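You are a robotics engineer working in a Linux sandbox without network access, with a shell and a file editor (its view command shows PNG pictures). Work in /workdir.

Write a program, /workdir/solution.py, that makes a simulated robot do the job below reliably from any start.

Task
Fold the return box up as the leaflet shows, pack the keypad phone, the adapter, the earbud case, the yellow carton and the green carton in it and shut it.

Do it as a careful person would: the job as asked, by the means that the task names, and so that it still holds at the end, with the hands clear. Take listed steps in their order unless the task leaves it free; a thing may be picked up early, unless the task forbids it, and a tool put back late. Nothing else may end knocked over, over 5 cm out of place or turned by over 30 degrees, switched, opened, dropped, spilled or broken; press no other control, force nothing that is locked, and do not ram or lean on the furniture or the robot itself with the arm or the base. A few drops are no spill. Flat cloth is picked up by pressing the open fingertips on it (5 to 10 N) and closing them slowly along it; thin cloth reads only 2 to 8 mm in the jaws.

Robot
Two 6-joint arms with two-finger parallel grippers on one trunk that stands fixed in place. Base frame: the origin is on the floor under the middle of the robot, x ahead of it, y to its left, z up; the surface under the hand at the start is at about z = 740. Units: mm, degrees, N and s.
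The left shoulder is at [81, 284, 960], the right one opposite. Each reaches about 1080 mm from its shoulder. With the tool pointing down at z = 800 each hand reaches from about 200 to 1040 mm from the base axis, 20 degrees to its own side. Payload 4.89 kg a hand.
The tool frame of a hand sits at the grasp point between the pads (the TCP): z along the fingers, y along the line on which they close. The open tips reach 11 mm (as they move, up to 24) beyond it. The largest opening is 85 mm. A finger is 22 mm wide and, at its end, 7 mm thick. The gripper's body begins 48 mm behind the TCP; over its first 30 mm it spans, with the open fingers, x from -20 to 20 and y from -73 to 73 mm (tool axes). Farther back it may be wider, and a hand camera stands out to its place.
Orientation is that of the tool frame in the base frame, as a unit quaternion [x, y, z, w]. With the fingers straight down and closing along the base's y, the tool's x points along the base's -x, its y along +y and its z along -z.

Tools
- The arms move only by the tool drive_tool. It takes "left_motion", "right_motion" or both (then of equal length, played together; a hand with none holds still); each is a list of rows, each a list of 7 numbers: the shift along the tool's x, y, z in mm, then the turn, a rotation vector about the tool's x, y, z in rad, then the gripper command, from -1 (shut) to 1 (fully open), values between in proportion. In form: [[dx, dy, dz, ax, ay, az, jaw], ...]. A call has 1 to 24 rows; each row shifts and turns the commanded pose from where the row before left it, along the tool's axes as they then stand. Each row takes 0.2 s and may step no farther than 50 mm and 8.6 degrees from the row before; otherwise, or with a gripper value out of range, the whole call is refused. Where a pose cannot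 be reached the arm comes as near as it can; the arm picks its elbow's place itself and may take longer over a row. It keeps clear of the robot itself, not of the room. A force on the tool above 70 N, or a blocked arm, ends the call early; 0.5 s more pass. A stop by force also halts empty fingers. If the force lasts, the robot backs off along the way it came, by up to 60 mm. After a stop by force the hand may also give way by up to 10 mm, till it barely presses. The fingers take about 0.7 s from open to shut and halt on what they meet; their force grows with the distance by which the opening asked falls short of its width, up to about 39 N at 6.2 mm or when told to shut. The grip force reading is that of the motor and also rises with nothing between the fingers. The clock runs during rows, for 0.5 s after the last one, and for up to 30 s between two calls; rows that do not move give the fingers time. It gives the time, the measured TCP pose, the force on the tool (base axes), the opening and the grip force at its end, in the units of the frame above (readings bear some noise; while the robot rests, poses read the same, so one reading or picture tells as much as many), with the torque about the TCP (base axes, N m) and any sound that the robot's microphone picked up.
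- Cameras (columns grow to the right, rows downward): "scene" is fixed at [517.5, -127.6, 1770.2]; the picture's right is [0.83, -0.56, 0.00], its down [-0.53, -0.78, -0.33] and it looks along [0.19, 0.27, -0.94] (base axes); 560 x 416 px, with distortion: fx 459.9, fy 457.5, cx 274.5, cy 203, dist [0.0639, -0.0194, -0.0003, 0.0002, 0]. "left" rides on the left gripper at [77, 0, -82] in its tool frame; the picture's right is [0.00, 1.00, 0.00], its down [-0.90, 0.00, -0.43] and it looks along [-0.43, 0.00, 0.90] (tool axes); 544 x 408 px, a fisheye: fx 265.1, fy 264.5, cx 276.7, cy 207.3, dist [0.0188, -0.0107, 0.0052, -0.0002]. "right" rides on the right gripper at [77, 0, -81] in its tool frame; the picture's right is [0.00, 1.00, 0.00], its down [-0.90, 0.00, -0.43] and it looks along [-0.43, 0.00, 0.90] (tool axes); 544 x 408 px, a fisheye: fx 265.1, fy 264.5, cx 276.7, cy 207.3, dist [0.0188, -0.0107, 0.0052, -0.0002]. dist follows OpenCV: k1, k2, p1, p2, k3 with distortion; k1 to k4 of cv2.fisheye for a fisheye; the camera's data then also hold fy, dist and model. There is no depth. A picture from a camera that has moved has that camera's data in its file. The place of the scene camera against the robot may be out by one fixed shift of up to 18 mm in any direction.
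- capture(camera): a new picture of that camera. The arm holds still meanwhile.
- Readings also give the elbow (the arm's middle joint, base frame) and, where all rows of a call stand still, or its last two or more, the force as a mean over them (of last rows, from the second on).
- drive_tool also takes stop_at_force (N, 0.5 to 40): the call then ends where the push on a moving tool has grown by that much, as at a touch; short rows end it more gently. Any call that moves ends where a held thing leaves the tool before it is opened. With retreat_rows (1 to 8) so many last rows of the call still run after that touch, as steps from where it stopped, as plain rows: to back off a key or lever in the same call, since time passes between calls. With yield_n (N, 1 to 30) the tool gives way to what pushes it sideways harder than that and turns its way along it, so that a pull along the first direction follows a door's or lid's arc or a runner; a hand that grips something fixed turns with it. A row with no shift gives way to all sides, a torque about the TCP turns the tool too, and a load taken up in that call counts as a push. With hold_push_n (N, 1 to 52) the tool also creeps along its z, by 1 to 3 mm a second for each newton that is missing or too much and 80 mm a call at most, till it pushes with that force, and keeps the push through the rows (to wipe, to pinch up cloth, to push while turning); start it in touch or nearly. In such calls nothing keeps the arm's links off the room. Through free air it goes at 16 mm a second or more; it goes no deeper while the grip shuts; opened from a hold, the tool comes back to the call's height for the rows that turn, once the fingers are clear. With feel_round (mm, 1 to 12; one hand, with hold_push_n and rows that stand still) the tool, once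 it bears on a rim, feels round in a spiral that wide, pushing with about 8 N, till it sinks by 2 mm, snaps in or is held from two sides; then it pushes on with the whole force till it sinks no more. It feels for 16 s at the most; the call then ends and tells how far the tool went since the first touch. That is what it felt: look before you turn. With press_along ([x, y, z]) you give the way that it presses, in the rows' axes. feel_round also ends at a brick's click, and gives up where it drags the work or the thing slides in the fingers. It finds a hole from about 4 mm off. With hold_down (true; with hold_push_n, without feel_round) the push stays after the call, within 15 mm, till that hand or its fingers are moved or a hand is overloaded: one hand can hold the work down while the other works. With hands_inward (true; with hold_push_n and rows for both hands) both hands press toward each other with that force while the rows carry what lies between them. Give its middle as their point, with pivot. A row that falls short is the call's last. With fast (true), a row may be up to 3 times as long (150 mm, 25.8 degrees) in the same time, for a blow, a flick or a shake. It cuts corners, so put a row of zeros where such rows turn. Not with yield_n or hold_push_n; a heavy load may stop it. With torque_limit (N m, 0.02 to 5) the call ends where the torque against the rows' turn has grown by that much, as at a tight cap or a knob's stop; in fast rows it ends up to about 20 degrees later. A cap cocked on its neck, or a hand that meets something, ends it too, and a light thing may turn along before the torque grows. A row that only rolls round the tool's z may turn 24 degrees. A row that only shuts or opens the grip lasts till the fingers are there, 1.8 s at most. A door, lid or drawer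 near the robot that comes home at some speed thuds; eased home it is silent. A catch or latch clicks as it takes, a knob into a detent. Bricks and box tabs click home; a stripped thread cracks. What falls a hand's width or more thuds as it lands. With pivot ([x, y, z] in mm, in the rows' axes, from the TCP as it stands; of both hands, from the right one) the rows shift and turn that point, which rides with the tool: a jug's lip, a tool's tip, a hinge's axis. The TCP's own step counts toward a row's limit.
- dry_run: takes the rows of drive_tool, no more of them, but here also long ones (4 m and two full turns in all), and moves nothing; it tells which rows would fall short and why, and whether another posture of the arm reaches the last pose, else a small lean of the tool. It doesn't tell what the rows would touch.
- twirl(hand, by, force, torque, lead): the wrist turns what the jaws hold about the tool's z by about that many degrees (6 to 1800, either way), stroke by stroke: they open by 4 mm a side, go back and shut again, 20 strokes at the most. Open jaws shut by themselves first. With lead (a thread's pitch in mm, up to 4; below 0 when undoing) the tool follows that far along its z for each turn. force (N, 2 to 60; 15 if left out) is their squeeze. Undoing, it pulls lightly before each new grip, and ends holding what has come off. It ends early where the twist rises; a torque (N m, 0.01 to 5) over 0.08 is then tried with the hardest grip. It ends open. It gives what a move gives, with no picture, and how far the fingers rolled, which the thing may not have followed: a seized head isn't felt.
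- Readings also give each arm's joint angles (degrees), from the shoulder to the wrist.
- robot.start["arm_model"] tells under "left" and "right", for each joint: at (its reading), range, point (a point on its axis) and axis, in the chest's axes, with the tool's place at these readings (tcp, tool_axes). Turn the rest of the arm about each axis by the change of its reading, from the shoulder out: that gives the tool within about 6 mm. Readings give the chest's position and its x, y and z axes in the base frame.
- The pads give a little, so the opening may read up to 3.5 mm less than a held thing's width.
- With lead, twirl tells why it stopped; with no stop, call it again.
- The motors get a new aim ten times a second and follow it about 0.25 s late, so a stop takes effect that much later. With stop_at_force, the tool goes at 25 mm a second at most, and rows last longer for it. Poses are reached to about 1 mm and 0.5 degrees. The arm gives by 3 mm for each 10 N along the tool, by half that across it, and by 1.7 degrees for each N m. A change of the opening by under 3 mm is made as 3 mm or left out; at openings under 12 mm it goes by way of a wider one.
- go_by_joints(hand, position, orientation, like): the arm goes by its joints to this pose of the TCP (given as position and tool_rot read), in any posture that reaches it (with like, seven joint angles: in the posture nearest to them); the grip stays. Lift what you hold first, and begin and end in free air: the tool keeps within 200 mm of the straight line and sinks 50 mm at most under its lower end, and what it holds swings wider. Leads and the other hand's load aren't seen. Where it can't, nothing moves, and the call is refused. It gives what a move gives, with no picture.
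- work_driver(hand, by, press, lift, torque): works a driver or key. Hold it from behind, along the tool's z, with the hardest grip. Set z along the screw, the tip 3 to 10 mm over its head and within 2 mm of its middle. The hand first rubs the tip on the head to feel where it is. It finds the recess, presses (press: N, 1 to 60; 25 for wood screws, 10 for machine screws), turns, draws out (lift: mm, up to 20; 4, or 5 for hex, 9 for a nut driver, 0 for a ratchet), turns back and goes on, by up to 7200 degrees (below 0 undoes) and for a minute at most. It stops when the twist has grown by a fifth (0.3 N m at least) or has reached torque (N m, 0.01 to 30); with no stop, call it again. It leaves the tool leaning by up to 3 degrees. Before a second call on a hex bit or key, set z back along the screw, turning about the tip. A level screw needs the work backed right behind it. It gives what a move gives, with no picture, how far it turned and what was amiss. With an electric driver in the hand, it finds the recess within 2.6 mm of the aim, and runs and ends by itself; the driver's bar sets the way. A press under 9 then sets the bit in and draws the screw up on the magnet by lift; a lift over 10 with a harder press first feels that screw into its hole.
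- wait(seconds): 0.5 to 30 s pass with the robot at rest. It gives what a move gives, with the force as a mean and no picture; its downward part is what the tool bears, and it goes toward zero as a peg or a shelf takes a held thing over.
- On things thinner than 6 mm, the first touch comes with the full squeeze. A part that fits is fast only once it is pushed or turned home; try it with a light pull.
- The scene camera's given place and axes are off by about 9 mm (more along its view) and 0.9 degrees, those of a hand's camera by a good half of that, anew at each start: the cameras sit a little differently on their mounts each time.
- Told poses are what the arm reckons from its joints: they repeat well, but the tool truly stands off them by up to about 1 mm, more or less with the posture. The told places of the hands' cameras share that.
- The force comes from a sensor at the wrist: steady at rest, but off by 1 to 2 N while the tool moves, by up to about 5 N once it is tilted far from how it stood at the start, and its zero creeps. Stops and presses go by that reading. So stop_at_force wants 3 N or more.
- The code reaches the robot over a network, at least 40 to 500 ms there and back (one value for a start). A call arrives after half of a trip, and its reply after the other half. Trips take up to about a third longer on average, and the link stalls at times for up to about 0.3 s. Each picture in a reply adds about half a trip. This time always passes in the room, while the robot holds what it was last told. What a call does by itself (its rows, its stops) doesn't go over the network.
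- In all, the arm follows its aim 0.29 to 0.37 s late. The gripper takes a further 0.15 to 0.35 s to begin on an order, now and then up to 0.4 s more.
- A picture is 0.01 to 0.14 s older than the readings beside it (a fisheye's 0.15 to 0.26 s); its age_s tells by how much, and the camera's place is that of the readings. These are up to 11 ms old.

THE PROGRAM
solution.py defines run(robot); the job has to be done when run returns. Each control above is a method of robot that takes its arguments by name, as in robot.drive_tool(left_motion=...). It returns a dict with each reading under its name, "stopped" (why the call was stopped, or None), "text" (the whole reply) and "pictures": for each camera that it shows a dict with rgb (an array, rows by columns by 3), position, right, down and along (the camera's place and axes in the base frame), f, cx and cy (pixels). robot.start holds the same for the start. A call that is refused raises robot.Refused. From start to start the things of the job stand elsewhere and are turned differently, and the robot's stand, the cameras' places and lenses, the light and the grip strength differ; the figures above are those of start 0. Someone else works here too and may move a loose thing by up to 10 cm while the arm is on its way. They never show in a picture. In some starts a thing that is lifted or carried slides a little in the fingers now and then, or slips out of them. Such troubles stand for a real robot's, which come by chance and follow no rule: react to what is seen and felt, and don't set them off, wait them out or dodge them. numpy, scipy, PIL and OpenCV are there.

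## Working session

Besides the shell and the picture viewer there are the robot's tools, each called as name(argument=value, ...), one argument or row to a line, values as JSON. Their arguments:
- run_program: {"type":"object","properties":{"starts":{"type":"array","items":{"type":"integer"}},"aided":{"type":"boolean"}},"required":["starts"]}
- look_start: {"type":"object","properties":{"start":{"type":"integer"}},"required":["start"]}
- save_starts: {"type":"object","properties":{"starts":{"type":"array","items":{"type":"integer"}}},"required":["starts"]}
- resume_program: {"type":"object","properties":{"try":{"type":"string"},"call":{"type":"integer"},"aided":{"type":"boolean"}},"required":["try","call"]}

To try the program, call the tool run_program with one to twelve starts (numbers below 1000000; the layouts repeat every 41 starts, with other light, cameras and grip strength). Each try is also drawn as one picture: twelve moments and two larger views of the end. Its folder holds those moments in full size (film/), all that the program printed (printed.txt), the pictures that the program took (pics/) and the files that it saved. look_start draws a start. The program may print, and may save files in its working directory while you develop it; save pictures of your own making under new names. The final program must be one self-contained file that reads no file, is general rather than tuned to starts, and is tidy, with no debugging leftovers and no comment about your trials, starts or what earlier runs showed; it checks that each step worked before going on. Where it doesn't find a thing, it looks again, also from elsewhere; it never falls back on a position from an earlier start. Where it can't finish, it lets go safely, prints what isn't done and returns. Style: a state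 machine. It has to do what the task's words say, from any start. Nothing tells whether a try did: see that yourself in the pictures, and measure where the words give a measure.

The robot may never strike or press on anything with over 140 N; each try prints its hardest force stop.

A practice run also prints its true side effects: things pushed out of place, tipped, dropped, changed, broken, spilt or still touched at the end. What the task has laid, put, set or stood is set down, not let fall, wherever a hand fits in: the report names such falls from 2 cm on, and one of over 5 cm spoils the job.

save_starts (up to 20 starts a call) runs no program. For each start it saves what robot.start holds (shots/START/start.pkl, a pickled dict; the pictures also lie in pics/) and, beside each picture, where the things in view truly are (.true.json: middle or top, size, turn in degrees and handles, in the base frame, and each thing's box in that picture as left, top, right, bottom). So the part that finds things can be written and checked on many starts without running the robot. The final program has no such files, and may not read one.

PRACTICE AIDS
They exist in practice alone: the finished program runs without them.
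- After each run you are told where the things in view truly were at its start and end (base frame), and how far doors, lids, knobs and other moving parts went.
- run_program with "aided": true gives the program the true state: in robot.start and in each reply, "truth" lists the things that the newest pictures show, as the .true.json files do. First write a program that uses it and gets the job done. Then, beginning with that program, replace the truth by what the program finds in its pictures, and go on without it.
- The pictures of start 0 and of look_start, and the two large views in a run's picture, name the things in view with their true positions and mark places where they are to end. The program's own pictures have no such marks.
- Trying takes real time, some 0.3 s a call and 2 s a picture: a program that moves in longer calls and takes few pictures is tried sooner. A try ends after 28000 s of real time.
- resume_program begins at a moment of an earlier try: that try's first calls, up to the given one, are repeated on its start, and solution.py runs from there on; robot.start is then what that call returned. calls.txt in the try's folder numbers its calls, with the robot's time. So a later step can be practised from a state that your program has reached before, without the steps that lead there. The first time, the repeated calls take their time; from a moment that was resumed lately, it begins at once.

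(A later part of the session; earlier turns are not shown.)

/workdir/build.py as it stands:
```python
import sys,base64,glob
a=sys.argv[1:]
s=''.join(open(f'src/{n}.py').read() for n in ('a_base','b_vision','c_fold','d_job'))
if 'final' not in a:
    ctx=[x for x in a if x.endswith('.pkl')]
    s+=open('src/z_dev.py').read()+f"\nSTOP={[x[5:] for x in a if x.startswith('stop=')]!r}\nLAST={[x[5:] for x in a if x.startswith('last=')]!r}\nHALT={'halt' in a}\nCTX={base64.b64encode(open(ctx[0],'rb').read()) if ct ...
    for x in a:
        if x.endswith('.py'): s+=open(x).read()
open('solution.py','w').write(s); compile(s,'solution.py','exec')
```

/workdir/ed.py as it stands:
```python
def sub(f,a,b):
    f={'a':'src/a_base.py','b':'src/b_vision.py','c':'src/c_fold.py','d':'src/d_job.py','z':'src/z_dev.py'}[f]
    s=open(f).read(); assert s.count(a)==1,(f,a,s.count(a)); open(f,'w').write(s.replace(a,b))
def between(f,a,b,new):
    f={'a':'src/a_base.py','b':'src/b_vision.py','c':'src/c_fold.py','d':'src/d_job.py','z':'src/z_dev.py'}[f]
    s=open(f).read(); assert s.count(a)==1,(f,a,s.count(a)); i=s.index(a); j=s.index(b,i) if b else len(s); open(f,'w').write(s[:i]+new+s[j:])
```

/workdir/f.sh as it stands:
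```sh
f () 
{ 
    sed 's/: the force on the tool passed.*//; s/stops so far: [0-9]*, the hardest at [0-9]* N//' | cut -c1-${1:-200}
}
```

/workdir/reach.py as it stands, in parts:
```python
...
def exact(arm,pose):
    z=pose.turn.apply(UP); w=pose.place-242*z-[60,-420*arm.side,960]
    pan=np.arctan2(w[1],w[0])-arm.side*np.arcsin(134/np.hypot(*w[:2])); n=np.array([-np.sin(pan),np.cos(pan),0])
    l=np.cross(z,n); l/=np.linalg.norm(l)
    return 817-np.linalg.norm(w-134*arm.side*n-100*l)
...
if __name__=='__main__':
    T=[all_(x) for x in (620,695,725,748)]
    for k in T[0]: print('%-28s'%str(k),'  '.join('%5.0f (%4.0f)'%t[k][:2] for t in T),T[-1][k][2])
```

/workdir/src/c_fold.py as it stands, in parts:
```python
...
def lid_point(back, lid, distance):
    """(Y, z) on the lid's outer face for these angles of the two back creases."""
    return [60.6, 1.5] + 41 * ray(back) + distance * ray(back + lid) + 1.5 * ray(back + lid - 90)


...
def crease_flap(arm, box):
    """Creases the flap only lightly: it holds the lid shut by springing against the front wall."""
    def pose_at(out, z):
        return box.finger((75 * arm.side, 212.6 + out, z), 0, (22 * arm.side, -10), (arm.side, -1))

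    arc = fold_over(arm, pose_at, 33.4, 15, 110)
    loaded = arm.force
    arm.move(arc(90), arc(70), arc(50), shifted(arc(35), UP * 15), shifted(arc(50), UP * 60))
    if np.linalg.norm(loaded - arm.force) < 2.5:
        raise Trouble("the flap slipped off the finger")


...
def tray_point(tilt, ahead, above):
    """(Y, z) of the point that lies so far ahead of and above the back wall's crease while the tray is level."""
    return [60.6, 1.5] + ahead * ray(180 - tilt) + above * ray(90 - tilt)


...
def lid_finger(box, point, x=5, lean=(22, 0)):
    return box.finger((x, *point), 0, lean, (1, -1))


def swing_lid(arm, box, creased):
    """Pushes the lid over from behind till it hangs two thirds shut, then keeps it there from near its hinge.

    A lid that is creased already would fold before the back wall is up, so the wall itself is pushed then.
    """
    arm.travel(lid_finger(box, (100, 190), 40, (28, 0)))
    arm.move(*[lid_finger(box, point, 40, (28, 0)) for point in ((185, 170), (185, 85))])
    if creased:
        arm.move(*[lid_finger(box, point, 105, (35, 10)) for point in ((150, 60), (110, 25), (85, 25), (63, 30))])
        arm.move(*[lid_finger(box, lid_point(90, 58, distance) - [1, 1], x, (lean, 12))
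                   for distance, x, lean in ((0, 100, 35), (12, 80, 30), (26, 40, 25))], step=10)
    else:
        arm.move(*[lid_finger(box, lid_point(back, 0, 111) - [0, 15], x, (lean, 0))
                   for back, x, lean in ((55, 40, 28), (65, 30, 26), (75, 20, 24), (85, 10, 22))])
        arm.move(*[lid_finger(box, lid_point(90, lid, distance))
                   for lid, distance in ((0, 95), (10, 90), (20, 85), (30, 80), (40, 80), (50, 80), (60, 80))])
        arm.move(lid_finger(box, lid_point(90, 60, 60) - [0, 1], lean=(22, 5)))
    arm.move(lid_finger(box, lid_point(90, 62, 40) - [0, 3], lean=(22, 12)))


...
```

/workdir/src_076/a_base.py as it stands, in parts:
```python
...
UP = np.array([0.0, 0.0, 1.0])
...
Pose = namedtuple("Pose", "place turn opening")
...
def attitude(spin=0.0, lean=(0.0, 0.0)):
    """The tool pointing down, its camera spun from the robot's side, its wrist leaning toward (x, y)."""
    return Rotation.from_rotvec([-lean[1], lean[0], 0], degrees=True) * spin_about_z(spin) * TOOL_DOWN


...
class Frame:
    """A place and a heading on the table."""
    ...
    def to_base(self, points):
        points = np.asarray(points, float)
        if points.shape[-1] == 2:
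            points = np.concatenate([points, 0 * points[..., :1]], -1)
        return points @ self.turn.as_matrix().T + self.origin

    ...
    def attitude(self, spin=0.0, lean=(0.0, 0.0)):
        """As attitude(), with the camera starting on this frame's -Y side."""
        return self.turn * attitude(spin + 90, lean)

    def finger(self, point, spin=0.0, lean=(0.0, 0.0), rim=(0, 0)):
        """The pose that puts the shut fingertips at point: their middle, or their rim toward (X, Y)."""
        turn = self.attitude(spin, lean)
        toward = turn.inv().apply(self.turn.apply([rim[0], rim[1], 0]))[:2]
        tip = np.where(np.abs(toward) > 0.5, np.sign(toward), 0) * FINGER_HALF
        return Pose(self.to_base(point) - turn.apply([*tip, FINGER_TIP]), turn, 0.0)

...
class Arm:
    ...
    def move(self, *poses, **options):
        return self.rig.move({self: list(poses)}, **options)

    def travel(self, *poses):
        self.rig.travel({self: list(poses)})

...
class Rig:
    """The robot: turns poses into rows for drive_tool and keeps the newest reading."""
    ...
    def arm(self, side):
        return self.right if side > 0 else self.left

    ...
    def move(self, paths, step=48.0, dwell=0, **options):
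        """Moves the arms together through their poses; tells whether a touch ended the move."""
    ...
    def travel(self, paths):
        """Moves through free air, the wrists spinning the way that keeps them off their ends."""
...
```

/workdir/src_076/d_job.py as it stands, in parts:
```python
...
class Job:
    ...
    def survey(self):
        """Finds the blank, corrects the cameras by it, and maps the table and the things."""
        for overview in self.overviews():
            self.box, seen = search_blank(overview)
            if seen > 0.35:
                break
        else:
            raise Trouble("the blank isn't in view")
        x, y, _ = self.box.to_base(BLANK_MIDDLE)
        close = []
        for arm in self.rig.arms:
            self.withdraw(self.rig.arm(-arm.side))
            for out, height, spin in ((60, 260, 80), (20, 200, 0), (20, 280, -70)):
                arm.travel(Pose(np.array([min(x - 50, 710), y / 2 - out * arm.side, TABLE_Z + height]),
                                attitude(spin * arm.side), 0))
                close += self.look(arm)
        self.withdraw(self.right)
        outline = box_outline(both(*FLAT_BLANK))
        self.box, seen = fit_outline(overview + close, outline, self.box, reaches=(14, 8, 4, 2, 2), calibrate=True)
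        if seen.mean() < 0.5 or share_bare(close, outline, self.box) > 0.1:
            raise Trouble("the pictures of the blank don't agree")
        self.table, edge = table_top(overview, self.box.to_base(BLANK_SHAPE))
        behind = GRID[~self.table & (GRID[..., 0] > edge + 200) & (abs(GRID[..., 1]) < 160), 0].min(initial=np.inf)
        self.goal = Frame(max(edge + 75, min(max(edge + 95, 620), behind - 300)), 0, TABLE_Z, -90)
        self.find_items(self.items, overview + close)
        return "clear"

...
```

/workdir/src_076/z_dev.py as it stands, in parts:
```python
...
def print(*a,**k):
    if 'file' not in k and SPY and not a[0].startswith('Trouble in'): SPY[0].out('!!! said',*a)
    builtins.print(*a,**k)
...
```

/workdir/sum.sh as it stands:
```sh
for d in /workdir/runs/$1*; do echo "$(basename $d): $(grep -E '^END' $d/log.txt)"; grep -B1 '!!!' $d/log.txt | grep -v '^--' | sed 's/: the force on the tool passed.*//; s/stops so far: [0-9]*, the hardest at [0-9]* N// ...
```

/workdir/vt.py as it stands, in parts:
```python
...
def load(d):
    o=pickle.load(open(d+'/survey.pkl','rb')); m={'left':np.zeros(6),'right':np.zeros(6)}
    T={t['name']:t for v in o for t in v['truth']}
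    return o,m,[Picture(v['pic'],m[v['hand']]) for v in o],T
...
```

```bash
cd /workdir && cat > r2.py <<'E'
from reach import *
rig=Rig(R); l,r=rig.arms
for gx in (695,725,745):
    b=Frame(gx,0,740,-90); print('goal',gx)
    for x,lx,ly in ((75,22,-10),(90,22,-10),(90,30,-10),(90,35,-10),(90,40,-10),(90,30,-14),(90,30,-18),(75,22,-18)):
        print('  flap',x,lx,ly,[round(exact(r,b.finger((x,212.6+o,z),0,(lx,ly),(1,-1)))) for o,z in ((40.4,70),(40.4,0),(28,0),(0,25))])
    for x,lx,ly in ((40,28,0),(40,28,-6),(40,28,-12),(80,35,0),(80,35,-6)):
        print('  swing',x,lx,ly,[round(exact(r,lid_finger(b,p,x,(lx,ly)))) for p in ((100,190),(185,170),(185,85),lid_point(55,0,111)-[0,15],lid_point(65,0,111)-[0,15])])
    def pose_at(tilt,back):
        turn = b.attitude(0, (0, tilt - 21))
        return Pose(b.to_base((-121.2, *tray_point(tilt, 75, 42))) - turn.apply(UP * back), turn, 0)
    print('  level',[round(exact(l,pose_at(41,k))) for k in (110,80,40,0)])
E
python r2.py; for d in runs/07[3-7]*; do [ -f $d/ctx_0.pkl ] && python - $d <<'E'
import sys,glob,pickle,numpy as np
d=sys.argv[1]; fs=sorted(glob.glob(d+'/ctx_*.pkl'),key=lambda f:int(f.split('_')[-1][:-4]))
if len(fs)>1:
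    c=pickle.load(open(fs[1],'rb'))
    if c['table'] is not None:
        t=np.unpackbits(c['table'])[:300*360].reshape(300,360); e=200+4*t.any(1).argmax()
        print(d,'edge',e,'goal',c['goal'][0],c['goal'][0]-e)
E
done
```

```text
goal 695
  flap 75 22 -10 [31, 34, 46, 73]
  flap 90 22 -10 [35, 39, 51, 77]
  flap 90 30 -10 [44, 46, 58, 86]
  flap 90 35 -10 [49, 50, 62, 90]
  flap 90 40 -10 [52, 52, 64, 93]
  flap 90 30 -14 [60, 61, 73, 101]
  flap 90 30 -18 [75, 75, 87, 115]
  flap 75 22 -18 [63, 64, 76, 103]
  swing 40 28 0 [109, 35, 50, 81, 100]
  swing 40 28 -6 [135, 61, 76, 107, 126]
  swing 40 28 -12 [161, 87, 100, 131, 151]
  swing 80 35 0 [132, 56, 70, 102, 122]
  swing 80 35 -6 [159, 83, 96, 128, 148]
  level [46, 63, 85, 105]
goal 725
  flap 75 22 -10 [2, 5, 17, 44]
  flap 90 22 -10 [6, 10, 22, 48]
  flap 90 30 -10 [15, 17, 29, 56]
  flap 90 35 -10 [19, 20, 32, 60]
  flap 90 40 -10 [22, 22, 35, 63]
  flap 90 30 -14 [30, 32, 44, 72]
  flap 90 30 -18 [45, 46, 58, 86]
  flap 75 22 -18 [34, 35, 47, 74]
  swing 40 28 0 [81, 7, 21, 52, 72]
  swing 40 28 -6 [108, 33, 47, 78, 98]
  swing 40 28 -12 [133, 58, 71, 103, 122]
  swing 80 35 0 [104, 27, 40, 72, 93]
  swing 80 35 -6 [131, 54, 66, 99, 119]
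  level [19, 36, 57, 77]
goal 745
  flap 75 22 -10 [-17, -14, -2, 25]
  flap 90 22 -10 [-13, -10, 2, 29]
  flap 90 30 -10 [-5, -3, 9, 37]
  flap 90 35 -10 [-1, 0, 12, 40]
  flap 90 40 -10 [3, 2, 15, 43]
  flap 90 30 -14 [11, 12, 24, 52]
  flap 90 30 -18 [26, 26, 38, 66]
  flap 75 22 -18 [14, 16, 28, 55]
  swing 40 28 0 [63, -12, 2, 33, 53]
  swing 40 28 -6 [89, 14, 28, 59, 79]
  swing 40 28 -12 [115, 40, 52, 84, 103]
  swing 80 35 0 [85, 8, 21, 53, 73]
  swing 80 35 -6 [112, 34, 47, 79, 99]
  level [1, 17, 39, 58]
runs/075_start136 edge 452 goal 620.0 168.0
runs/075_start167 edge 600 goal 695.0 95.0
runs/075_start171 edge 600 goal 695.0 95.0
runs/075_start181 edge 600 goal 695.0 95.0
runs/075_start186 edge 600 goal 695.0 95.0
runs/075_start196 edge 600 goal 695.0 95.0
runs/075_start202 edge 500 goal 620.0 120.0
runs/075_start204 edge 600 goal 695.0 95.0
runs/077_start225 edge 648 goal 743.0 95.0
```

```bash
cd /workdir && python - <<'E'
from ed import *
sub('c','''    """Creases the flap only lightly: it holds the lid shut by springing against the front wall."""
    def pose_at(out, z):
        return box.finger((75 * arm.side, 212.6 + out, z), 0, (22 * arm.side, -10), (arm.side, -1))

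    arc =''','''    """Creases the flap only lightly: it holds the lid shut by springing against the front wall.

    On a distant table the wrist leans farther toward its shoulder, to make up the reach.
    """
    def pose_at(out, z):
        return box.finger((x * arm.side, 212.6 + out, z), 0, (outward * arm.side, -inward), (arm.side, -1))

    x, outward, inward = (np.interp(box.origin[0], [705, 725, 775], values)
                          for values in ([75, 90, 90], [22, 30, 30], [10, 12, 24]))
    arc =''')
sub('c','''    arm.travel(lid_finger(box, (100, 190), 40, (28, 0)))
    arm.move(*[lid_finger(box, point, 40, (28, 0)) for point in ((185, 170), (185, 85))])
''','''    reaching = (28, -np.interp(box.origin[0], [705, 775], [0, 18]))
    arm.travel(lid_finger(box, (100, 190), 40, reaching))
    arm.move(*[lid_finger(box, point, 40, reaching) for point in ((185, 170), (185, 85))])
''')
sub('d',"min(max(edge + 95, 620), behind - 300))","min(max(edge + 95, 620), behind - 300, 700))")
E
sed -i 's/(620,695,725,748)/(695,705,715,728,745)/' reach.py; python reach.py | cut -c1-110; python build.py; awk 'length>120' src/[a-d]*.py
```

```text
('crease_side', 'right')       217 ( 216)    208 ( 207)    199 ( 198)    187 ( 186)    172 ( 171) (np.float64(
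('crease_ear', 'right')        145 ( 148)    136 ( 139)    127 ( 130)    115 ( 118)     99 ( 102) (np.float64(
('lift_front_wall', 'right')   344 ( 347)    335 ( 338)    327 ( 330)    315 ( 318)    300 ( 303) (np.float64(
('roll_front_wall', 'right')   227 ( 226)    219 ( 217)    210 ( 209)    199 ( 198)    184 ( 183) (np.float64(
('hold_flat', 'left')           62 (  66)     52 (  57)     43 (  48)     31 (  36)     15 (  20) (np.float64(
('crease_back_wall', 'right')   106 ( 114)     97 ( 105)     88 (  96)     77 (  85)     62 (  70) (np.float64
('crease_flap', 'right')        31 (  36)     21 (  26)     22 (  28)     23 (  28)     21 (  30) (np.float64(
('crease_wing', 'right')        67 (  67)     58 (  57)     49 (  48)     36 (  36)     20 (  20) (np.float64(
('level_tray', 'left')          46 (  69)     37 (  60)     28 (  51)     16 (  39)      1 (  23) (np.float64(
('hold_front_wall', 'left')    346 ( 364)    339 ( 357)    331 ( 349)    321 ( 340)    308 ( 328) (np.float64(
('swing_lid', 'right')          35 (  45)     25 (  35)     28 (  37)     30 (  39)     32 (  42) (np.float64(
('tuck_flap', 'left')          265 ( 268)    257 ( 259)    248 ( 251)    236 ( 239)    221 ( 224) (np.float64(
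('tuck_flap', 'right')         129 ( 131)    120 ( 122)    110 ( 113)     98 ( 101)     82 (  85) (np.float64(
('slide_blank', 'left')        256 ( 260)    247 ( 251)    237 ( 242)    225 ( 230)    209 ( 214) (np.float64(
('slide_blank', 'right')       256 ( 260)    247 ( 251)    237 ( 242)    225 ( 230)    209 ( 214) (np.float64(
```

run_program(
  starts=[266,307],
  aided=true,
)

```text
start 266: the program ran to its end; ended at 771 s after 412 calls; force stops 0; side effects: none; picture: runs/078_start266/film.png
truly, at the start (base frame, mm): return box middle [781.0, 5.0, 741.0], turned -101.0 degrees; keypad phone middle [895.0, -391.0, 748.0], turned 143.0 degrees; return box inside top [783.0, 5.0, 743.0], turned -101.0 degrees; adapter middle [836.0, 337.0, 749.0], turned 28.0 degrees; earbud case middle [683.0, 224.0, 749.0], turned -31.0 degrees; yellow carton middle [797.0, -224.0, 749.0], turned -100.0 degrees; green carton middle [805.0, 241.0, 748.0], turned 74.0 degrees; return box left front ear middle [728.0, 161.0, 741.0], turned to 0.0 degrees (shut 90.0, open 0.0); return box inner wall middle [655.0, 31.0, 741.0], turned to -0.0 degrees (shut 90.0, open 0.0); return box wall top middle [678.0, 26.0, 741.0], turned to -0.0 degrees (shut 90.0, open 0.0); return box left side middle [810.0, 145.0, 741.0], turned to 0.0 degrees (shut 90.0, open 0.0); return box front wall middle [702.0, 22.0, 741.0], turned to -0.0 degrees (shut 90.0, open 0.0); return box right front ear middle [672.0, -117.0, 741.0], turned to 0.0 degrees (shut 90.0, open 0.0); return box right side middle [753.0, -134.0, 741.0], turned to 0.0 degrees (shut 90.0, open 0.0); return box left back ear middle [888.0, 128.0, 741.0], turned to 0.0 degrees (shut 90.0,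 open 0.0); return box right back ear middle [832.0, -150.0, 741.0], turned to 0.0 degrees (shut 90.0, open 0.0)
truly, at the end (base frame, mm): return box middle [731.0, 1.0, 741.0], turned -89.0 degrees; keypad phone middle [760.0, -48.0, 751.0], turned -179.0 degrees; return box inside top [733.0, 1.0, 743.0], turned -89.0 degrees; adapter middle [708.0, -3.0, 752.0], turned 2.0 degrees; earbud case middle [710.0, -72.0, 752.0], turned -89.0 degrees; yellow carton middle [760.0, 58.0, 752.0], turned -179.0 degrees; green carton middle [707.0, 68.0, 751.0], turned 1.0 degrees; return box left side middle [728.0, 122.0, 762.0], turned to 89.9 degrees (shut 90.0, open 0.0); return box left lid wing middle [733.0, 115.0, 768.0], turned to 99.0 degrees (shut 90.0, open 0.0); return box right side middle [733.0, -121.0, 762.0], turned to 89.9 degrees (shut 90.0, open 0.0); return box right lid wing middle [738.0, -114.0, 768.0], turned to 99.0 degrees (shut 90.0, open 0.0); return box left back ear middle [786.0, 100.0, 762.0], turned to 89.3 degrees (shut 90.0, open 0.0); return box right back ear middle [790.0, -96.0, 762.0], turned to 89.3 degrees (shut 90.0, open 0.0); return box wall top middle [673.0, -1.0, 783.0], turned to 81.6 degrees (shut 90.0, open 0.0)
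truly, parts that move: return box left front ear turns from 90 (shut) to 0 (open) degrees: 0 at the start, -77.8 to 157.2 on the way, 89.5 at the end; return box inner wall turns from 90 (shut) to 0 (open) degrees: -0 at the start, -0 to 109 on the way, 97.3 at the end; return box wall top turns from 90 (shut) to 0 (open) degrees: -0 at the start, -0.5 to 97.9 on the way, 81.6 at the end; return box left side turns from 90 (shut) to 0 (open) degrees: 0 at the start, 0 to 160.5 on the way, 89.9 at the end; return box front wall turns from 90 (shut) to 0 (open) degrees: -0 at the start, -0.2 to 93.2 on the way, 89.3 at the end; return box right front ear turns from 90 (shut) to 0 (open) degrees: 0 at the start, -77.6 to 159.1 on the way, 89.5 at the end; return box right side turns from 90 (shut) to 0 (open) degrees: 0 at the start, 0 to 160.4 on the way, 89.9 at the end; return box left back ear turns from 90 (shut) to 0 (open) degrees: 0 at the start, -77.8 to 156.4 on the way, 89.3 at the end
The box is folded, packed and shut.

start 307: the program ran to its end; ended at 709 s after 398 calls; force stops 0; side effects: none; picture: runs/078_start307/film.png
truly, at the start (base frame, mm): return box middle [781.0, 5.0, 741.0], turned -101.0 degrees; keypad phone middle [895.0, -391.0, 748.0], turned 143.0 degrees; return box inside top [783.0, 5.0, 743.0], turned -101.0 degrees; adapter middle [836.0, 337.0, 749.0], turned 28.0 degrees; earbud case middle [683.0, 224.0, 749.0], turned -31.0 degrees; yellow carton middle [797.0, -224.0, 749.0], turned -100.0 degrees; green carton middle [805.0, 241.0, 748.0], turned 74.0 degrees; return box right front ear middle [672.0, -117.0, 741.0], turned to 0.0 degrees (shut 90.0, open 0.0); return box right side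 middle [753.0, -134.0, 741.0], turned to 0.0 degrees (shut 90.0, open 0.0); return box inner wall middle [655.0, 31.0, 741.0], turned to -0.0 degrees (shut 90.0, open 0.0); return box wall top middle [678.0, 26.0, 741.0], turned to -0.0 degrees (shut 90.0, open 0.0); return box front wall middle [702.0, 22.0, 741.0], turned to -0.0 degrees (shut 90.0, open 0.0); return box right back ear middle [832.0, -150.0, 741.0], turned to 0.0 degrees (shut 90.0, open 0.0)
truly, at the end (base frame, mm): return box middle [731.0, 3.0, 741.0], turned -91.0 degrees; keypad phone middle [755.0, -46.0, 751.0], turned 179.0 degrees; return box inside top [733.0, 3.0, 743.0], turned -91.0 degrees; adapter middle [709.0, 0.0, 752.0], turned -1.0 degrees; earbud case middle [705.0, -67.0, 752.0], turned -91.0 degrees; yellow carton middle [759.0, 58.0, 752.0], turned 179.0 degrees; green carton middle [711.0, 70.0, 751.0], turned -1.0 degrees; return box left side middle [733.0, 124.0, 762.0], turned to 89.9 degrees (shut 90.0, open 0.0); return box right side middle [728.0, -119.0, 762.0], turned to 89.9 degrees (shut 90.0, open 0.0); return box left lid wing middle [738.0, 117.0, 768.0], turned to 99.0 degrees (shut 90.0, open 0.0); return box right lid wing middle [733.0, -112.0, 768.0], turned to 99.0 degrees (shut 90.0, open 0.0); return box right back ear middle [786.0, -97.0, 762.0], turned to 89.3 degrees (shut 90.0, open 0.0); return box left back ear middle [790.0, 100.0, 762.0], turned to 89.3 degrees (shut 90.0, open 0.0); return box wall top middle [673.0, 4.0, 783.0], turned to 81.7 degrees (shut 90.0, open 0.0); return box front wall middle [670.0, 4.0, 762.0], turned to 89.3 degrees (shut 90.0, open 0.0); return box lid flap middle [682.0, 4.0, 767.0], turned to 86.5 degrees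 (shut 90.0, open 0.0)
truly, parts that move: return box right front ear turns from 90 (shut) to 0 (open) degrees: 0 at the start, -78.5 to 158.2 on the way, 89.5 at the end; return box right side turns from 90 (shut) to 0 (open) degrees: 0 at the start, 0 to 160.7 on the way, 89.9 at the end; return box inner wall turns from 90 (shut) to 0 (open) degrees: -0 at the start, -0 to 108.2 on the way, 97.2 at the end; return box wall top turns from 90 (shut) to 0 (open) degrees: -0 at the start, -0 to 97.6 on the way, 81.7 at the end; return box front wall turns from 90 (shut) to 0 (open) degrees: -0 at the start, -0 to 93.3 on the way, 89.3 at the end; return box right back ear turns from 90 (shut) to 0 (open) degrees: 0 at the start, -78.5 to 155.3 on the way, 89.3 at the end; return box left front ear turns from 90 (shut) to 0 (open) degrees: 0 at the start, -77.4 to 156.6 on the way, 89.5 at the end; return box left side turns from 90 (shut) to 0 (open) degrees: 0 at the start, 0 to 160.4 on the way, 89.9 at the end
The box is folded, packed and shut.
```

```bash
cd /workdir && ./sum.sh 078 10; . ./f.sh; for s in 266 307; do grep -E "===|catch_edge|fold_over|crease_flap|feel_table" runs/078_start$s/log.txt | sed -n '/=== flap/,/=== wings/p' | cut -c1-170; done; sed -n '/=== shut/,$p' runs/078_start266/log.txt | cut -c1-190; grep -c "out of reach" runs/078*/log.txt
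```

```text
078_start266: END 771.1 BW=87 FW=90 IW=98 L=93 LBE=89 LF=87 LFE=90 LLW=100 LS=90 RBE=90 RFE=90 RLW=100 RS=90 WT=81
412 [771] withdraw  r[376.9 -179.1 240.6] F[-0.7 0.6 0.1] w0  
!!! said The box is folded, packed and shut.
078_start307: END 709.0 BW=87 FW=90 IW=98 L=93 LBE=89 LF=87 LFE=89 LLW=100 LS=90 RBE=90 RFE=91 RLW=100 RS=90 WT=81
398 [709] withdraw  r[385.2 -164.5 240.1] F[-0.2 -0.4 -0.2] w0  
!!! said The box is folded, packed and shut.
=== flap after call 230 [428] box [728.7 1.3 740.0 -88.9]
235 [435] catch_edge  r[96.8 258.5 96.8] F[-1.4 1.8 -0.3] w0   box[-1.3 15.3]-0.4 tilt43
236 [436] catch_edge  r[96.9 258.4 48.6] F[-1.9 1.3 0.4] w0   box[-1.3 16.3]-0.4 tilt43
237 [438] feel_table  r[96.8 258.9 24.4] F[-1.4 1.2 0.7] w0 stopped in row  box[-1.3 16.3]-0.4 tilt43
238 [439] catch_edge  r[96.9 254.0 24.7] F[-2.2 2.7 1.9] w0   box[-1.3 16.3]-0.4 tilt43
239 [441] catch_edge  r[96.8 249.9 24.6] F[-2.9 17.5 0.8] w0   box[-1.3 16.3]-0.4 tilt43
240 [444] fold_over  r[97.0 246.2 38.1] F[-2.4 15.7 -1.5] w0  LF=24 box[-1.3 15.3]-0.4 tilt43
241 [447] fold_over  r[97.1 249.9 25.9] F[-3.3 18.7 1.1] w0  LF=10 box[-1.3 16.3]-0.4 tilt43
242 [451] fold_over  r[97.1 211.1 51.6] F[-2.6 6.9 -0.5] w0  LF=105 box[-1.3 15.3]-0.4 tilt43
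243 [453] crease_flap  r[97.1 238.3 103.9] F[-1.3 1.2 -0.4] w0  LF=52 box[-1.3 15.3]-0.4 tilt43
=== wings after call 243 [453] box [729.8 0.3 740.0 -88.6]
=== flap after call 217 [382] box [729.2 0.5 740.0 -90.6]
222 [388] catch_edge  r[97.0 257.7 96.3] F[-0.2 0.7 -0.4] w0   box[-0.4 16.7]0.3 tilt42
223 [389] catch_edge  r[96.7 258.2 47.7] F[-0.8 0.2 -0.7] w0   box[-0.4 16.7]0.3 tilt42
224 [391] feel_table  r[95.9 258.8 24.7] F[0.1 0.5 -0.6] w0 stopped in row  box[-0.4 16.7]0.3 tilt42
225 [392] catch_edge  r[96.8 254.2 24.5] F[-0.1 1.4 0.8] w0   box[-0.4 16.7]0.3 tilt42
226 [394] catch_edge  r[96.9 250.7 25.2] F[-3.2 20.4 0.0] w0   box[-0.4 16.7]0.3 tilt42
227 [397] fold_over  r[96.5 242.6 38.0] F[-0.3 0.3 -1.0] w0   box[-0.4 15.7]-0.7 tilt42
228 [400] fold_over  r[97.0 250.6 25.2] F[-1.8 18.2 -0.7] w0  LF=2 box[-0.4 15.7]-0.7 tilt42
229 [404] fold_over  r[97.5 211.6 57.1] F[-0.8 3.8 7.4] w0  LF=98 box[-1.4 15.7]-0.7 tilt42
230 [406] crease_flap  r[97.0 238.4 104.4] F[-0.3 -0.0 -0.9] w0  LF=37 box[-1.4 15.7]-0.7 tilt42
=== wings after call 230 [406] box [729.3 -0.4 740.0 -90.3]
=== shut after call 378 [704] box [731.4 0.6 740.0 -88.9]
380 [711] withdraw  l[-382.6 -162.4 239.7] F[-0.0 -0.4 -1.9] w0  
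381 [714] watch_box  r[-0.3 39.8 223.3] F[0.0 0.4 0.4] w0  
383 [714] look right50 
384 [718] shut  r[108.7 60.3 223.0] F[-0.3 0.5 0.2] w0  
385 [721] bear_on  l[-19.8 -76.5 111.0] F[-0.4 -3.4 -0.5] w0  
386 [723] bear_on  l[-20.6 -76.3 81.3] F[-0.7 -2.9 -0.2] w0  
387 [725] bear_on  l[-20.9 -76.3 62.0] F[0.7 -3.3 -0.2] w0 stopped in row 
388 [727] hold_down  l[-20.3 -77.0 59.8] F[-3.8 -9.0 20.0] w0  
389 [730] swing_lid  r[46.3 107.7 216.0] F[-1.7 1.4 0.5] w0  
390 [731] swing_lid  r[45.0 193.2 111.1] F[-1.7 1.3 0.6] w0  
391 [733] swing_lid  r[13.0 86.6 161.5] F[-1.6 2.2 0.1] w0  L=6
392 [735] swing_lid  r[7.3 3.3 109.3] F[-1.4 3.0 2.0] w0  BW=91 L=58
393 [736] swing_lid  r[7.0 22.4 97.7] F[-1.4 0.7 3.5] w0  
394 [737] swing_lid  r[7.5 42.1 83.1] F[-1.5 0.6 5.0] w0  L=60 RBE=90
395 [738] tuck_flap  l[-20.3 -115.6 74.3] F[0.0 -3.1 -0.3] w0  
396 [739] tuck_flap  r[7.6 41.6 79.3] F[-2.4 2.7 4.9] w0  L=65
397 [741] tuck_flap  l[-2.5 -96.4 75.1] F[-0.9 -0.5 -1.2] w0  
398 [745] tuck_flap  l[-3.4 -56.7 71.8] F[-2.0 -5.3 -0.7] w0  L=63 LF=106
399 [747] tuck_flap  r[7.8 42.7 73.5] F[0.4 4.4 13.4] w0  BW=87 L=78
400 [748] tuck_flap  l[-3.2 -78.8 104.2] F[-0.7 0.2 -1.7] w0  L=80 LBE=89 LF=92
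401 [750] tuck_flap  l[-3.0 -46.1 94.1] F[-1.0 -0.4 -1.1] w0  L=82
402 [752] tuck_flap  l[-2.8 -46.6 68.5] F[-1.6 -1.9 4.4] w0  L=93 LF=87
403 [753] tuck_flap  r[86.7 40.8 146.8] F[-2.0 1.7 0.8] w0  
405 [761] tuck_flap  l[-2.9 -45.6 104.6] F[-0.7 0.0 -1.2] w0  
406 [762] withdraw  l[-2.9 -46.2 184.6] F[-0.4 -0.2 -1.4] w0  
407 [765] withdraw  l[-381.8 -162.0 239.6] F[-0.2 -0.4 -1.7] w0  
408 [766] shut  r[157.1 39.2 130.8] F[-2.3 1.4 0.9] w0  
410 [766] look right51 
411 [769] withdraw  r[157.8 40.0 184.8] F[-1.5 1.3 0.2] w0  
412 [771] withdraw  r[376.9 -179.1 240.6] F[-0.7 0.6 0.1] w0  
!!! said The box is folded, packed and shut.
END 771.1 BW=87 FW=90 IW=98 L=93 LBE=89 LF=87 LFE=90 LLW=100 LS=90 RBE=90 RFE=90 RLW=100 RS=90 WT=81
runs/078_start266/log.txt:0
runs/078_start307/log.txt:0
```

View /workdir/runs/078_start266/film.png

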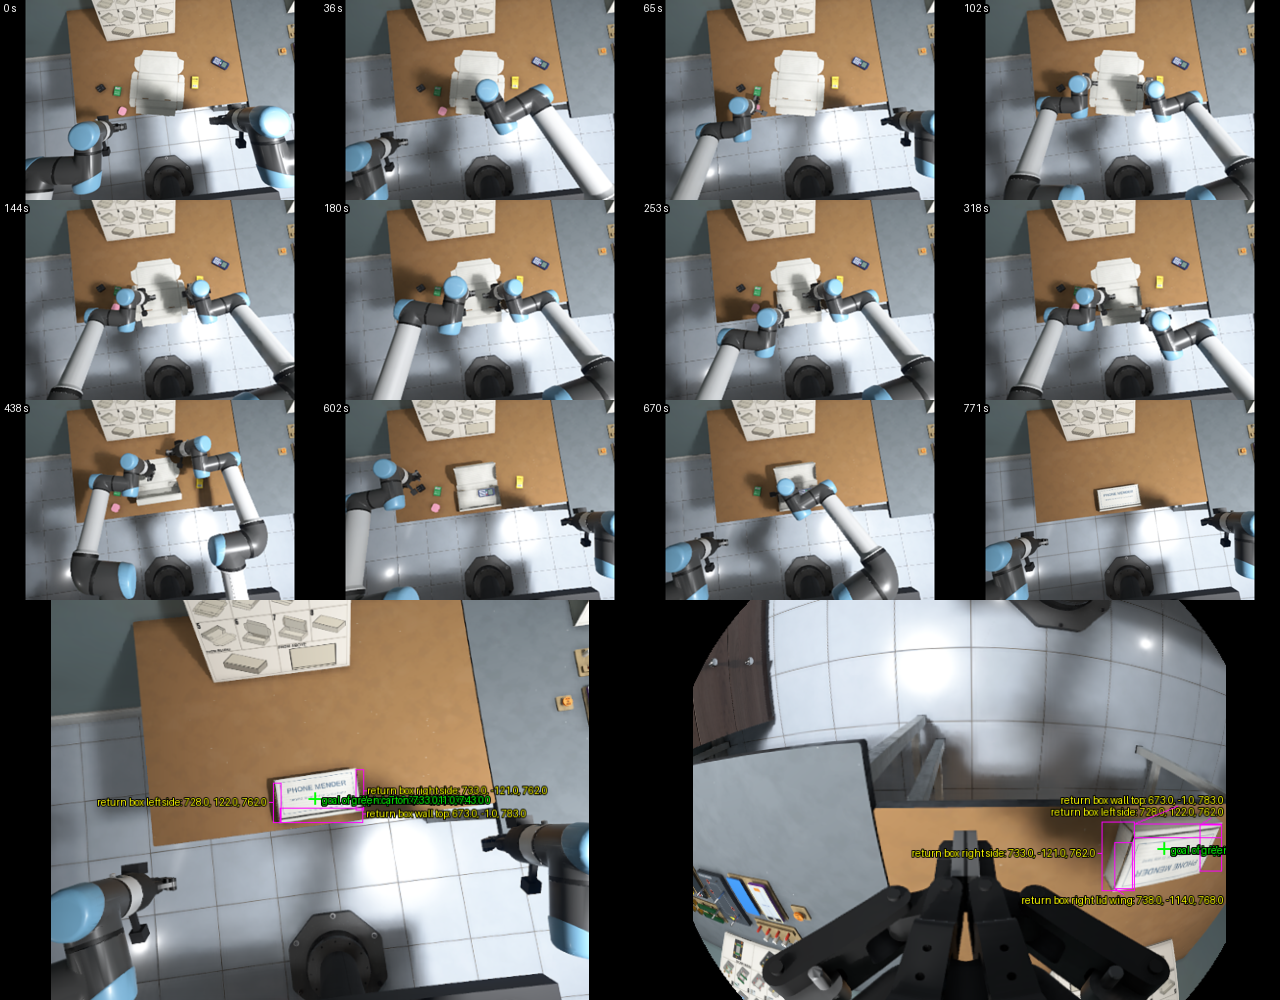

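```bash
cd /workdir && for d in runs/07[0-8]*; do [ -f $d/log.txt ] || continue; l=$(grep -E "===|catch_edge|fold_over|crease_flap" $d/log.txt | sed -n '/=== flap/,/=== wings/p' | grep -E "fold_over|crease_flap|catch_edge" | tail -5 | sed -E 's/^[0-9]+ \[[0-9]+\] [a-z_]+ +r\[[^ ]+ ([^ ]+) ([^]]+)\] F\[[^ ]+ ([^ ]+) ([^]]+)\] w0 *(LF=[0-9]+)?.*/\1,\2 F\3,\4 \5 |/' | tr '\n' ' '); [ -n "$l" ] && echo "$(basename $d) $l"; done | cut -c1-220
```

```text
072_start94 239.8,25.4 F2.5,3.7 LF=65 | 244.8,39.1 F-1.3,0.5 LF=53 | 248.3,25.5 F0.5,3.7  | 213.6,52.5 F4.3,0.1 LF=104 | 241.0,104.1 F-1.5,0.3 LF=56 | 
075_start136 252.6,27.1 F20.8,1.1 LF=2 | 248.7,41.1 F17.6,1.5 LF=26 | 252.7,28.3 F19.3,2.2 LF=13 | 213.2,53.3 F6.3,0.3 LF=107 | 240.1,105.4 F-0.3,-0.6 LF=54 | 
075_start167 253.5,26.6 F23.7,2.2 LF=3 | 248.6,41.1 F17.0,2.1 LF=30 | 252.6,28.4 F20.3,2.8 LF=18 | 213.2,52.4 F5.7,-0.8 LF=108 | 240.0,104.0 F-0.4,-0.2 LF=54 | 
075_start171 252.8,27.2 F23.1,1.2 LF=3 | 248.2,41.3 F17.7,0.5 LF=29 | 252.7,27.9 F18.7,1.0 LF=17 | 213.9,52.6 F7.5,-0.3 LF=107 | 240.6,104.7 F1.0,-1.6 LF=54 | 
075_start181 253.2,26.2 F24.2,0.6 LF=3 | 248.9,40.4 F18.1,1.6 LF=29 | 253.2,27.2 F21.0,2.4 LF=15 | 213.6,51.4 F8.2,0.3 LF=108 | 240.8,104.2 F1.4,-0.6 LF=54 | 
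075_start186 252.1,26.2 F18.8,-0.9 LF=2 | 247.9,40.3 F15.7,-1.2 LF=28 | 252.2,27.6 F17.5,0.0 LF=14 | 213.1,52.4 F5.9,-1.6 LF=106 | 239.6,104.6 F-0.3,-1.2 LF=53 | 
075_start196 251.7,25.0 F17.1,0.7  | 247.8,39.7 F15.9,0.4 LF=27 | 251.9,26.5 F15.6,1.8 LF=13 | 213.2,51.6 F5.2,-0.3 LF=106 | 240.1,103.8 F-1.3,-0.6 LF=52 | 
075_start202 252.5,24.9 F17.6,0.4  | 248.5,39.1 F16.4,0.8 LF=27 | 252.5,25.8 F16.5,1.6 LF=13 | 213.0,51.6 F4.7,-0.1 LF=106 | 240.5,103.9 F-0.5,-0.6 LF=53 | 
075_start204 252.1,25.9 F19.0,-0.3 LF=2 | 248.0,39.9 F16.3,0.1 LF=27 | 252.1,27.1 F19.2,1.2 LF=14 | 212.8,51.6 F6.7,-0.6 LF=107 | 240.4,104.4 F0.4,-1.0 LF=54 | 
077_start225 231.3,111.7 F-1.7,-1.2  | 
078_start266 249.9,24.6 F17.5,0.8  | 246.2,38.1 F15.7,-1.5 LF=24 | 249.9,25.9 F18.7,1.1 LF=10 | 211.1,51.6 F6.9,-0.5 LF=105 | 238.3,103.9 F1.2,-0.4 LF=52 | 
078_start307 250.7,25.2 F20.4,0.0  | 242.6,38.0 F0.3,-1.0  | 250.6,25.2 F18.2,-0.7 LF=2 | 211.6,57.1 F3.8,7.4 LF=98 | 238.4,104.4 F-0.0,-0.9 LF=37 | 
```

```bash
cd /workdir && python - <<'E'
from ed import *
sub('c','''        return box.finger((x * arm.side, 212.6 + out, z), 0, (outward * arm.side, -inward), (arm.side, -1))

    x, outward, inward = (np.interp(box.origin[0], [705, 725, 775], values)
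                          for values in ([75, 90, 90], [22, 30, 30], [10, 12, 24]))
''','''        return box.finger((75 * arm.side, 212.6 + out, z), 0, (outward * arm.side, -inward), (arm.side, -1))

    outward, inward = (np.interp(box.origin[0], [708, 730, 775], leans) for leans in ([22, 30, 30], [10, 12, 24]))
''')
E
sed -i 's/(695,705,715,728,745)/(695,708,720,730,740)/' reach.py; python reach.py | cut -c1-110 | grep -E "flap'|swing"; python build.py halt last=flap runs/078_start307/ctx_217.pkl
```

```text
('crease_flap', 'right')        31 (  36)     18 (  24)     16 (  22)     14 (  20)     14 (  22) (np.float64(
('swing_lid', 'right')          35 (  45)     26 (  36)     28 (  38)     30 (  40)     32 (  42) (np.float64(
('tuck_flap', 'left')          265 ( 268)    254 ( 257)    243 ( 246)    234 ( 237)    226 ( 229) (np.float64(
('tuck_flap', 'right')         129 ( 131)    117 ( 119)    106 ( 108)     96 (  99)     87 (  90) (np.float64(
```

resume_program(
  try="078_start307",
  call=217,
  aided=true,
)

```text
start 307: the program ran to its end; ended at 405 s after 12 calls; force stops 0; side effects: return box lid is still touched; picture: runs/079_start307/film.png
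truly, at the start (base frame, mm): return box middle [781.0, 5.0, 741.0], turned -101.0 degrees; keypad phone middle [895.0, -391.0, 748.0], turned 143.0 degrees; return box inside top [783.0, 5.0, 743.0], turned -101.0 degrees; adapter middle [836.0, 337.0, 749.0], turned 28.0 degrees; earbud case middle [683.0, 224.0, 749.0], turned -31.0 degrees; yellow carton middle [797.0, -224.0, 749.0], turned -100.0 degrees; green carton middle [805.0, 241.0, 748.0], turned 74.0 degrees; return box right front ear middle [672.0, -117.0, 741.0], turned to 0.0 degrees (shut 90.0, open 0.0); return box right side middle [753.0, -134.0, 741.0], turned to 0.0 degrees (shut 90.0, open 0.0); return box inner wall middle [655.0, 31.0, 741.0], turned to -0.0 degrees (shut 90.0, open 0.0); return box wall top middle [678.0, 26.0, 741.0], turned to -0.0 degrees (shut 90.0, open 0.0); return box front wall middle [702.0, 22.0, 741.0], turned to -0.0 degrees (shut 90.0, open 0.0); return box right back ear middle [832.0, -150.0, 741.0], turned to 0.0 degrees (shut 90.0, open 0.0)
truly, at the end (base frame, mm): return box middle [745.0, 0.0, 782.0], turned -91.0 degrees; keypad phone middle [895.0, -391.0, 748.0], turned 143.0 degrees; return box inside top [748.0, 0.0, 782.0], turned -91.0 degrees; adapter middle [836.0, 337.0, 749.0], turned 28.0 degrees; earbud case middle [704.0, 263.0, 749.0], turned -31.0 degrees; yellow carton middle [799.0, -252.0, 749.0], turned -100.0 degrees; green carton middle [805.0, 241.0, 748.0], turned 74.0 degrees; return box lid middle [887.0, -1.0, 741.0], turned to 0.1 degrees (shut 90.0, open 0.0); return box lid flap middle [952.0, -2.0, 754.0], turned to 53.2 degrees (shut 90.0, open 0.0); return box back wall middle [811.0, 0.0, 741.0], turned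 to 42.2 degrees (shut 90.0, open 0.0); return box left lid wing middle [891.0, 131.0, 742.0], turned to 0.4 degrees (shut 90.0, open 0.0); return box left back ear middle [804.0, 98.0, 758.0], turned to 85.8 degrees (shut 90.0, open 0.0); return box right lid wing middle [888.0, -133.0, 741.0], turned to 0.3 degrees (shut 90.0, open 0.0); return box right back ear middle [802.0, -98.0, 758.0], turned to 85.8 degrees (shut 90.0, open 0.0); return box left side middle [760.0, 122.0, 798.0], turned to 90.0 degrees (shut 90.0, open 0.0); return box wall top middle [731.0, 1.0, 852.0], turned to 81.5 degrees (shut 90.0, open 0.0)
truly, parts that move: return box right front ear turns from 90 (shut) to 0 (open) degrees: 0 at the start, -78.5 to 158.2 on the way, 89.5 at the end; return box right side turns from 90 (shut) to 0 (open) degrees: 0 at the start, 0 to 160.7 on the way, 90 at the end; return box inner wall turns from 90 (shut) to 0 (open) degrees: -0 at the start, -0 to 108.2 on the way, 97.4 at the end; return box wall top turns from 90 (shut) to 0 (open) degrees: -0 at the start, -0 to 97.6 on the way, 81.5 at the end; return box front wall turns from 90 (shut) to 0 (open) degrees: -0 at the start, -0 to 93.3 on the way, 89.3 at the end; return box right back ear turns from 90 (shut) to 0 (open) degrees: 0 at the start, -78.5 to 155.3 on the way, 85.8 at the end; return box left front ear turns from 90 (shut) to 0 (open) degrees: 0 at the start, -77.4 to 156.6 on the way, 89.5 at the end; return box left side turns from 90 (shut) to 0 (open) degrees: 0 at the start, 0 to 160.4 on the way, 90 at the end
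```

```bash
cd /workdir && cut -c1-170 runs/079_start307/log.txt; python build.py final; awk 'length>120' solution.py; md5sum solution.py; cp -r src src_080
```

```text
=== flap after call 217 [0] box [729.2 0.5 740.0 -90.6]
218 [384] watch_box  r[79.7 54.8 223.6] F[-1.1 -0.6 -1.4] w0   box[0.3 15.8]0.6 tilt42
219 [384] look   box[0.3 15.8]0.6 tilt42
220 [384] look right0  box[0.3 15.8]0.6 tilt42
221 [388] catch_edge  r[81.6 258.1 95.1] F[-0.4 0.2 -0.9] w0  LS=90 box[-0.4 17.0]0.3 tilt42
222 [389] catch_edge  r[81.9 258.7 48.0] F[-0.8 0.6 -0.6] w0   box[-0.4 17.0]0.3 tilt42
223 [391] feel_table  r[81.5 259.2 24.3] F[-0.2 0.2 -0.5] w0 stopped in row  box[-0.4 17.0]0.3 tilt42
224 [392] catch_edge  r[82.2 254.4 24.6] F[0.4 2.2 1.9] w0   box[-0.4 17.0]0.3 tilt42
225 [393] catch_edge  r[82.2 251.7 25.5] F[-3.4 21.5 0.3] w0  LF=2 box[-0.4 17.0]0.3 tilt42
226 [397] fold_over  r[82.3 247.3 39.6] F[-1.8 17.0 0.4] w0  LF=28 box[-0.4 16.0]-0.7 tilt42
227 [400] fold_over  r[82.1 251.7 26.7] F[-4.4 20.8 2.1] w0  LF=14 box[-0.4 16.0]-0.7 tilt42
228 [403] fold_over  r[82.5 211.8 51.5] F[-0.3 6.2 -1.5] w0  LF=107 box[-0.4 16.0]-0.7 tilt42
229 [405] crease_flap  r[82.5 239.4 103.8] F[-0.2 -0.0 -1.0] w0  LF=53 box[-0.4 16.0]-0.7 tilt42
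END 405.1 BW=42 LBE=86 LF=53 LS=90 RBE=86 RFE=90 WT=82
87afa3a4e702e9e119d46d9bfb096383  solution.py
```

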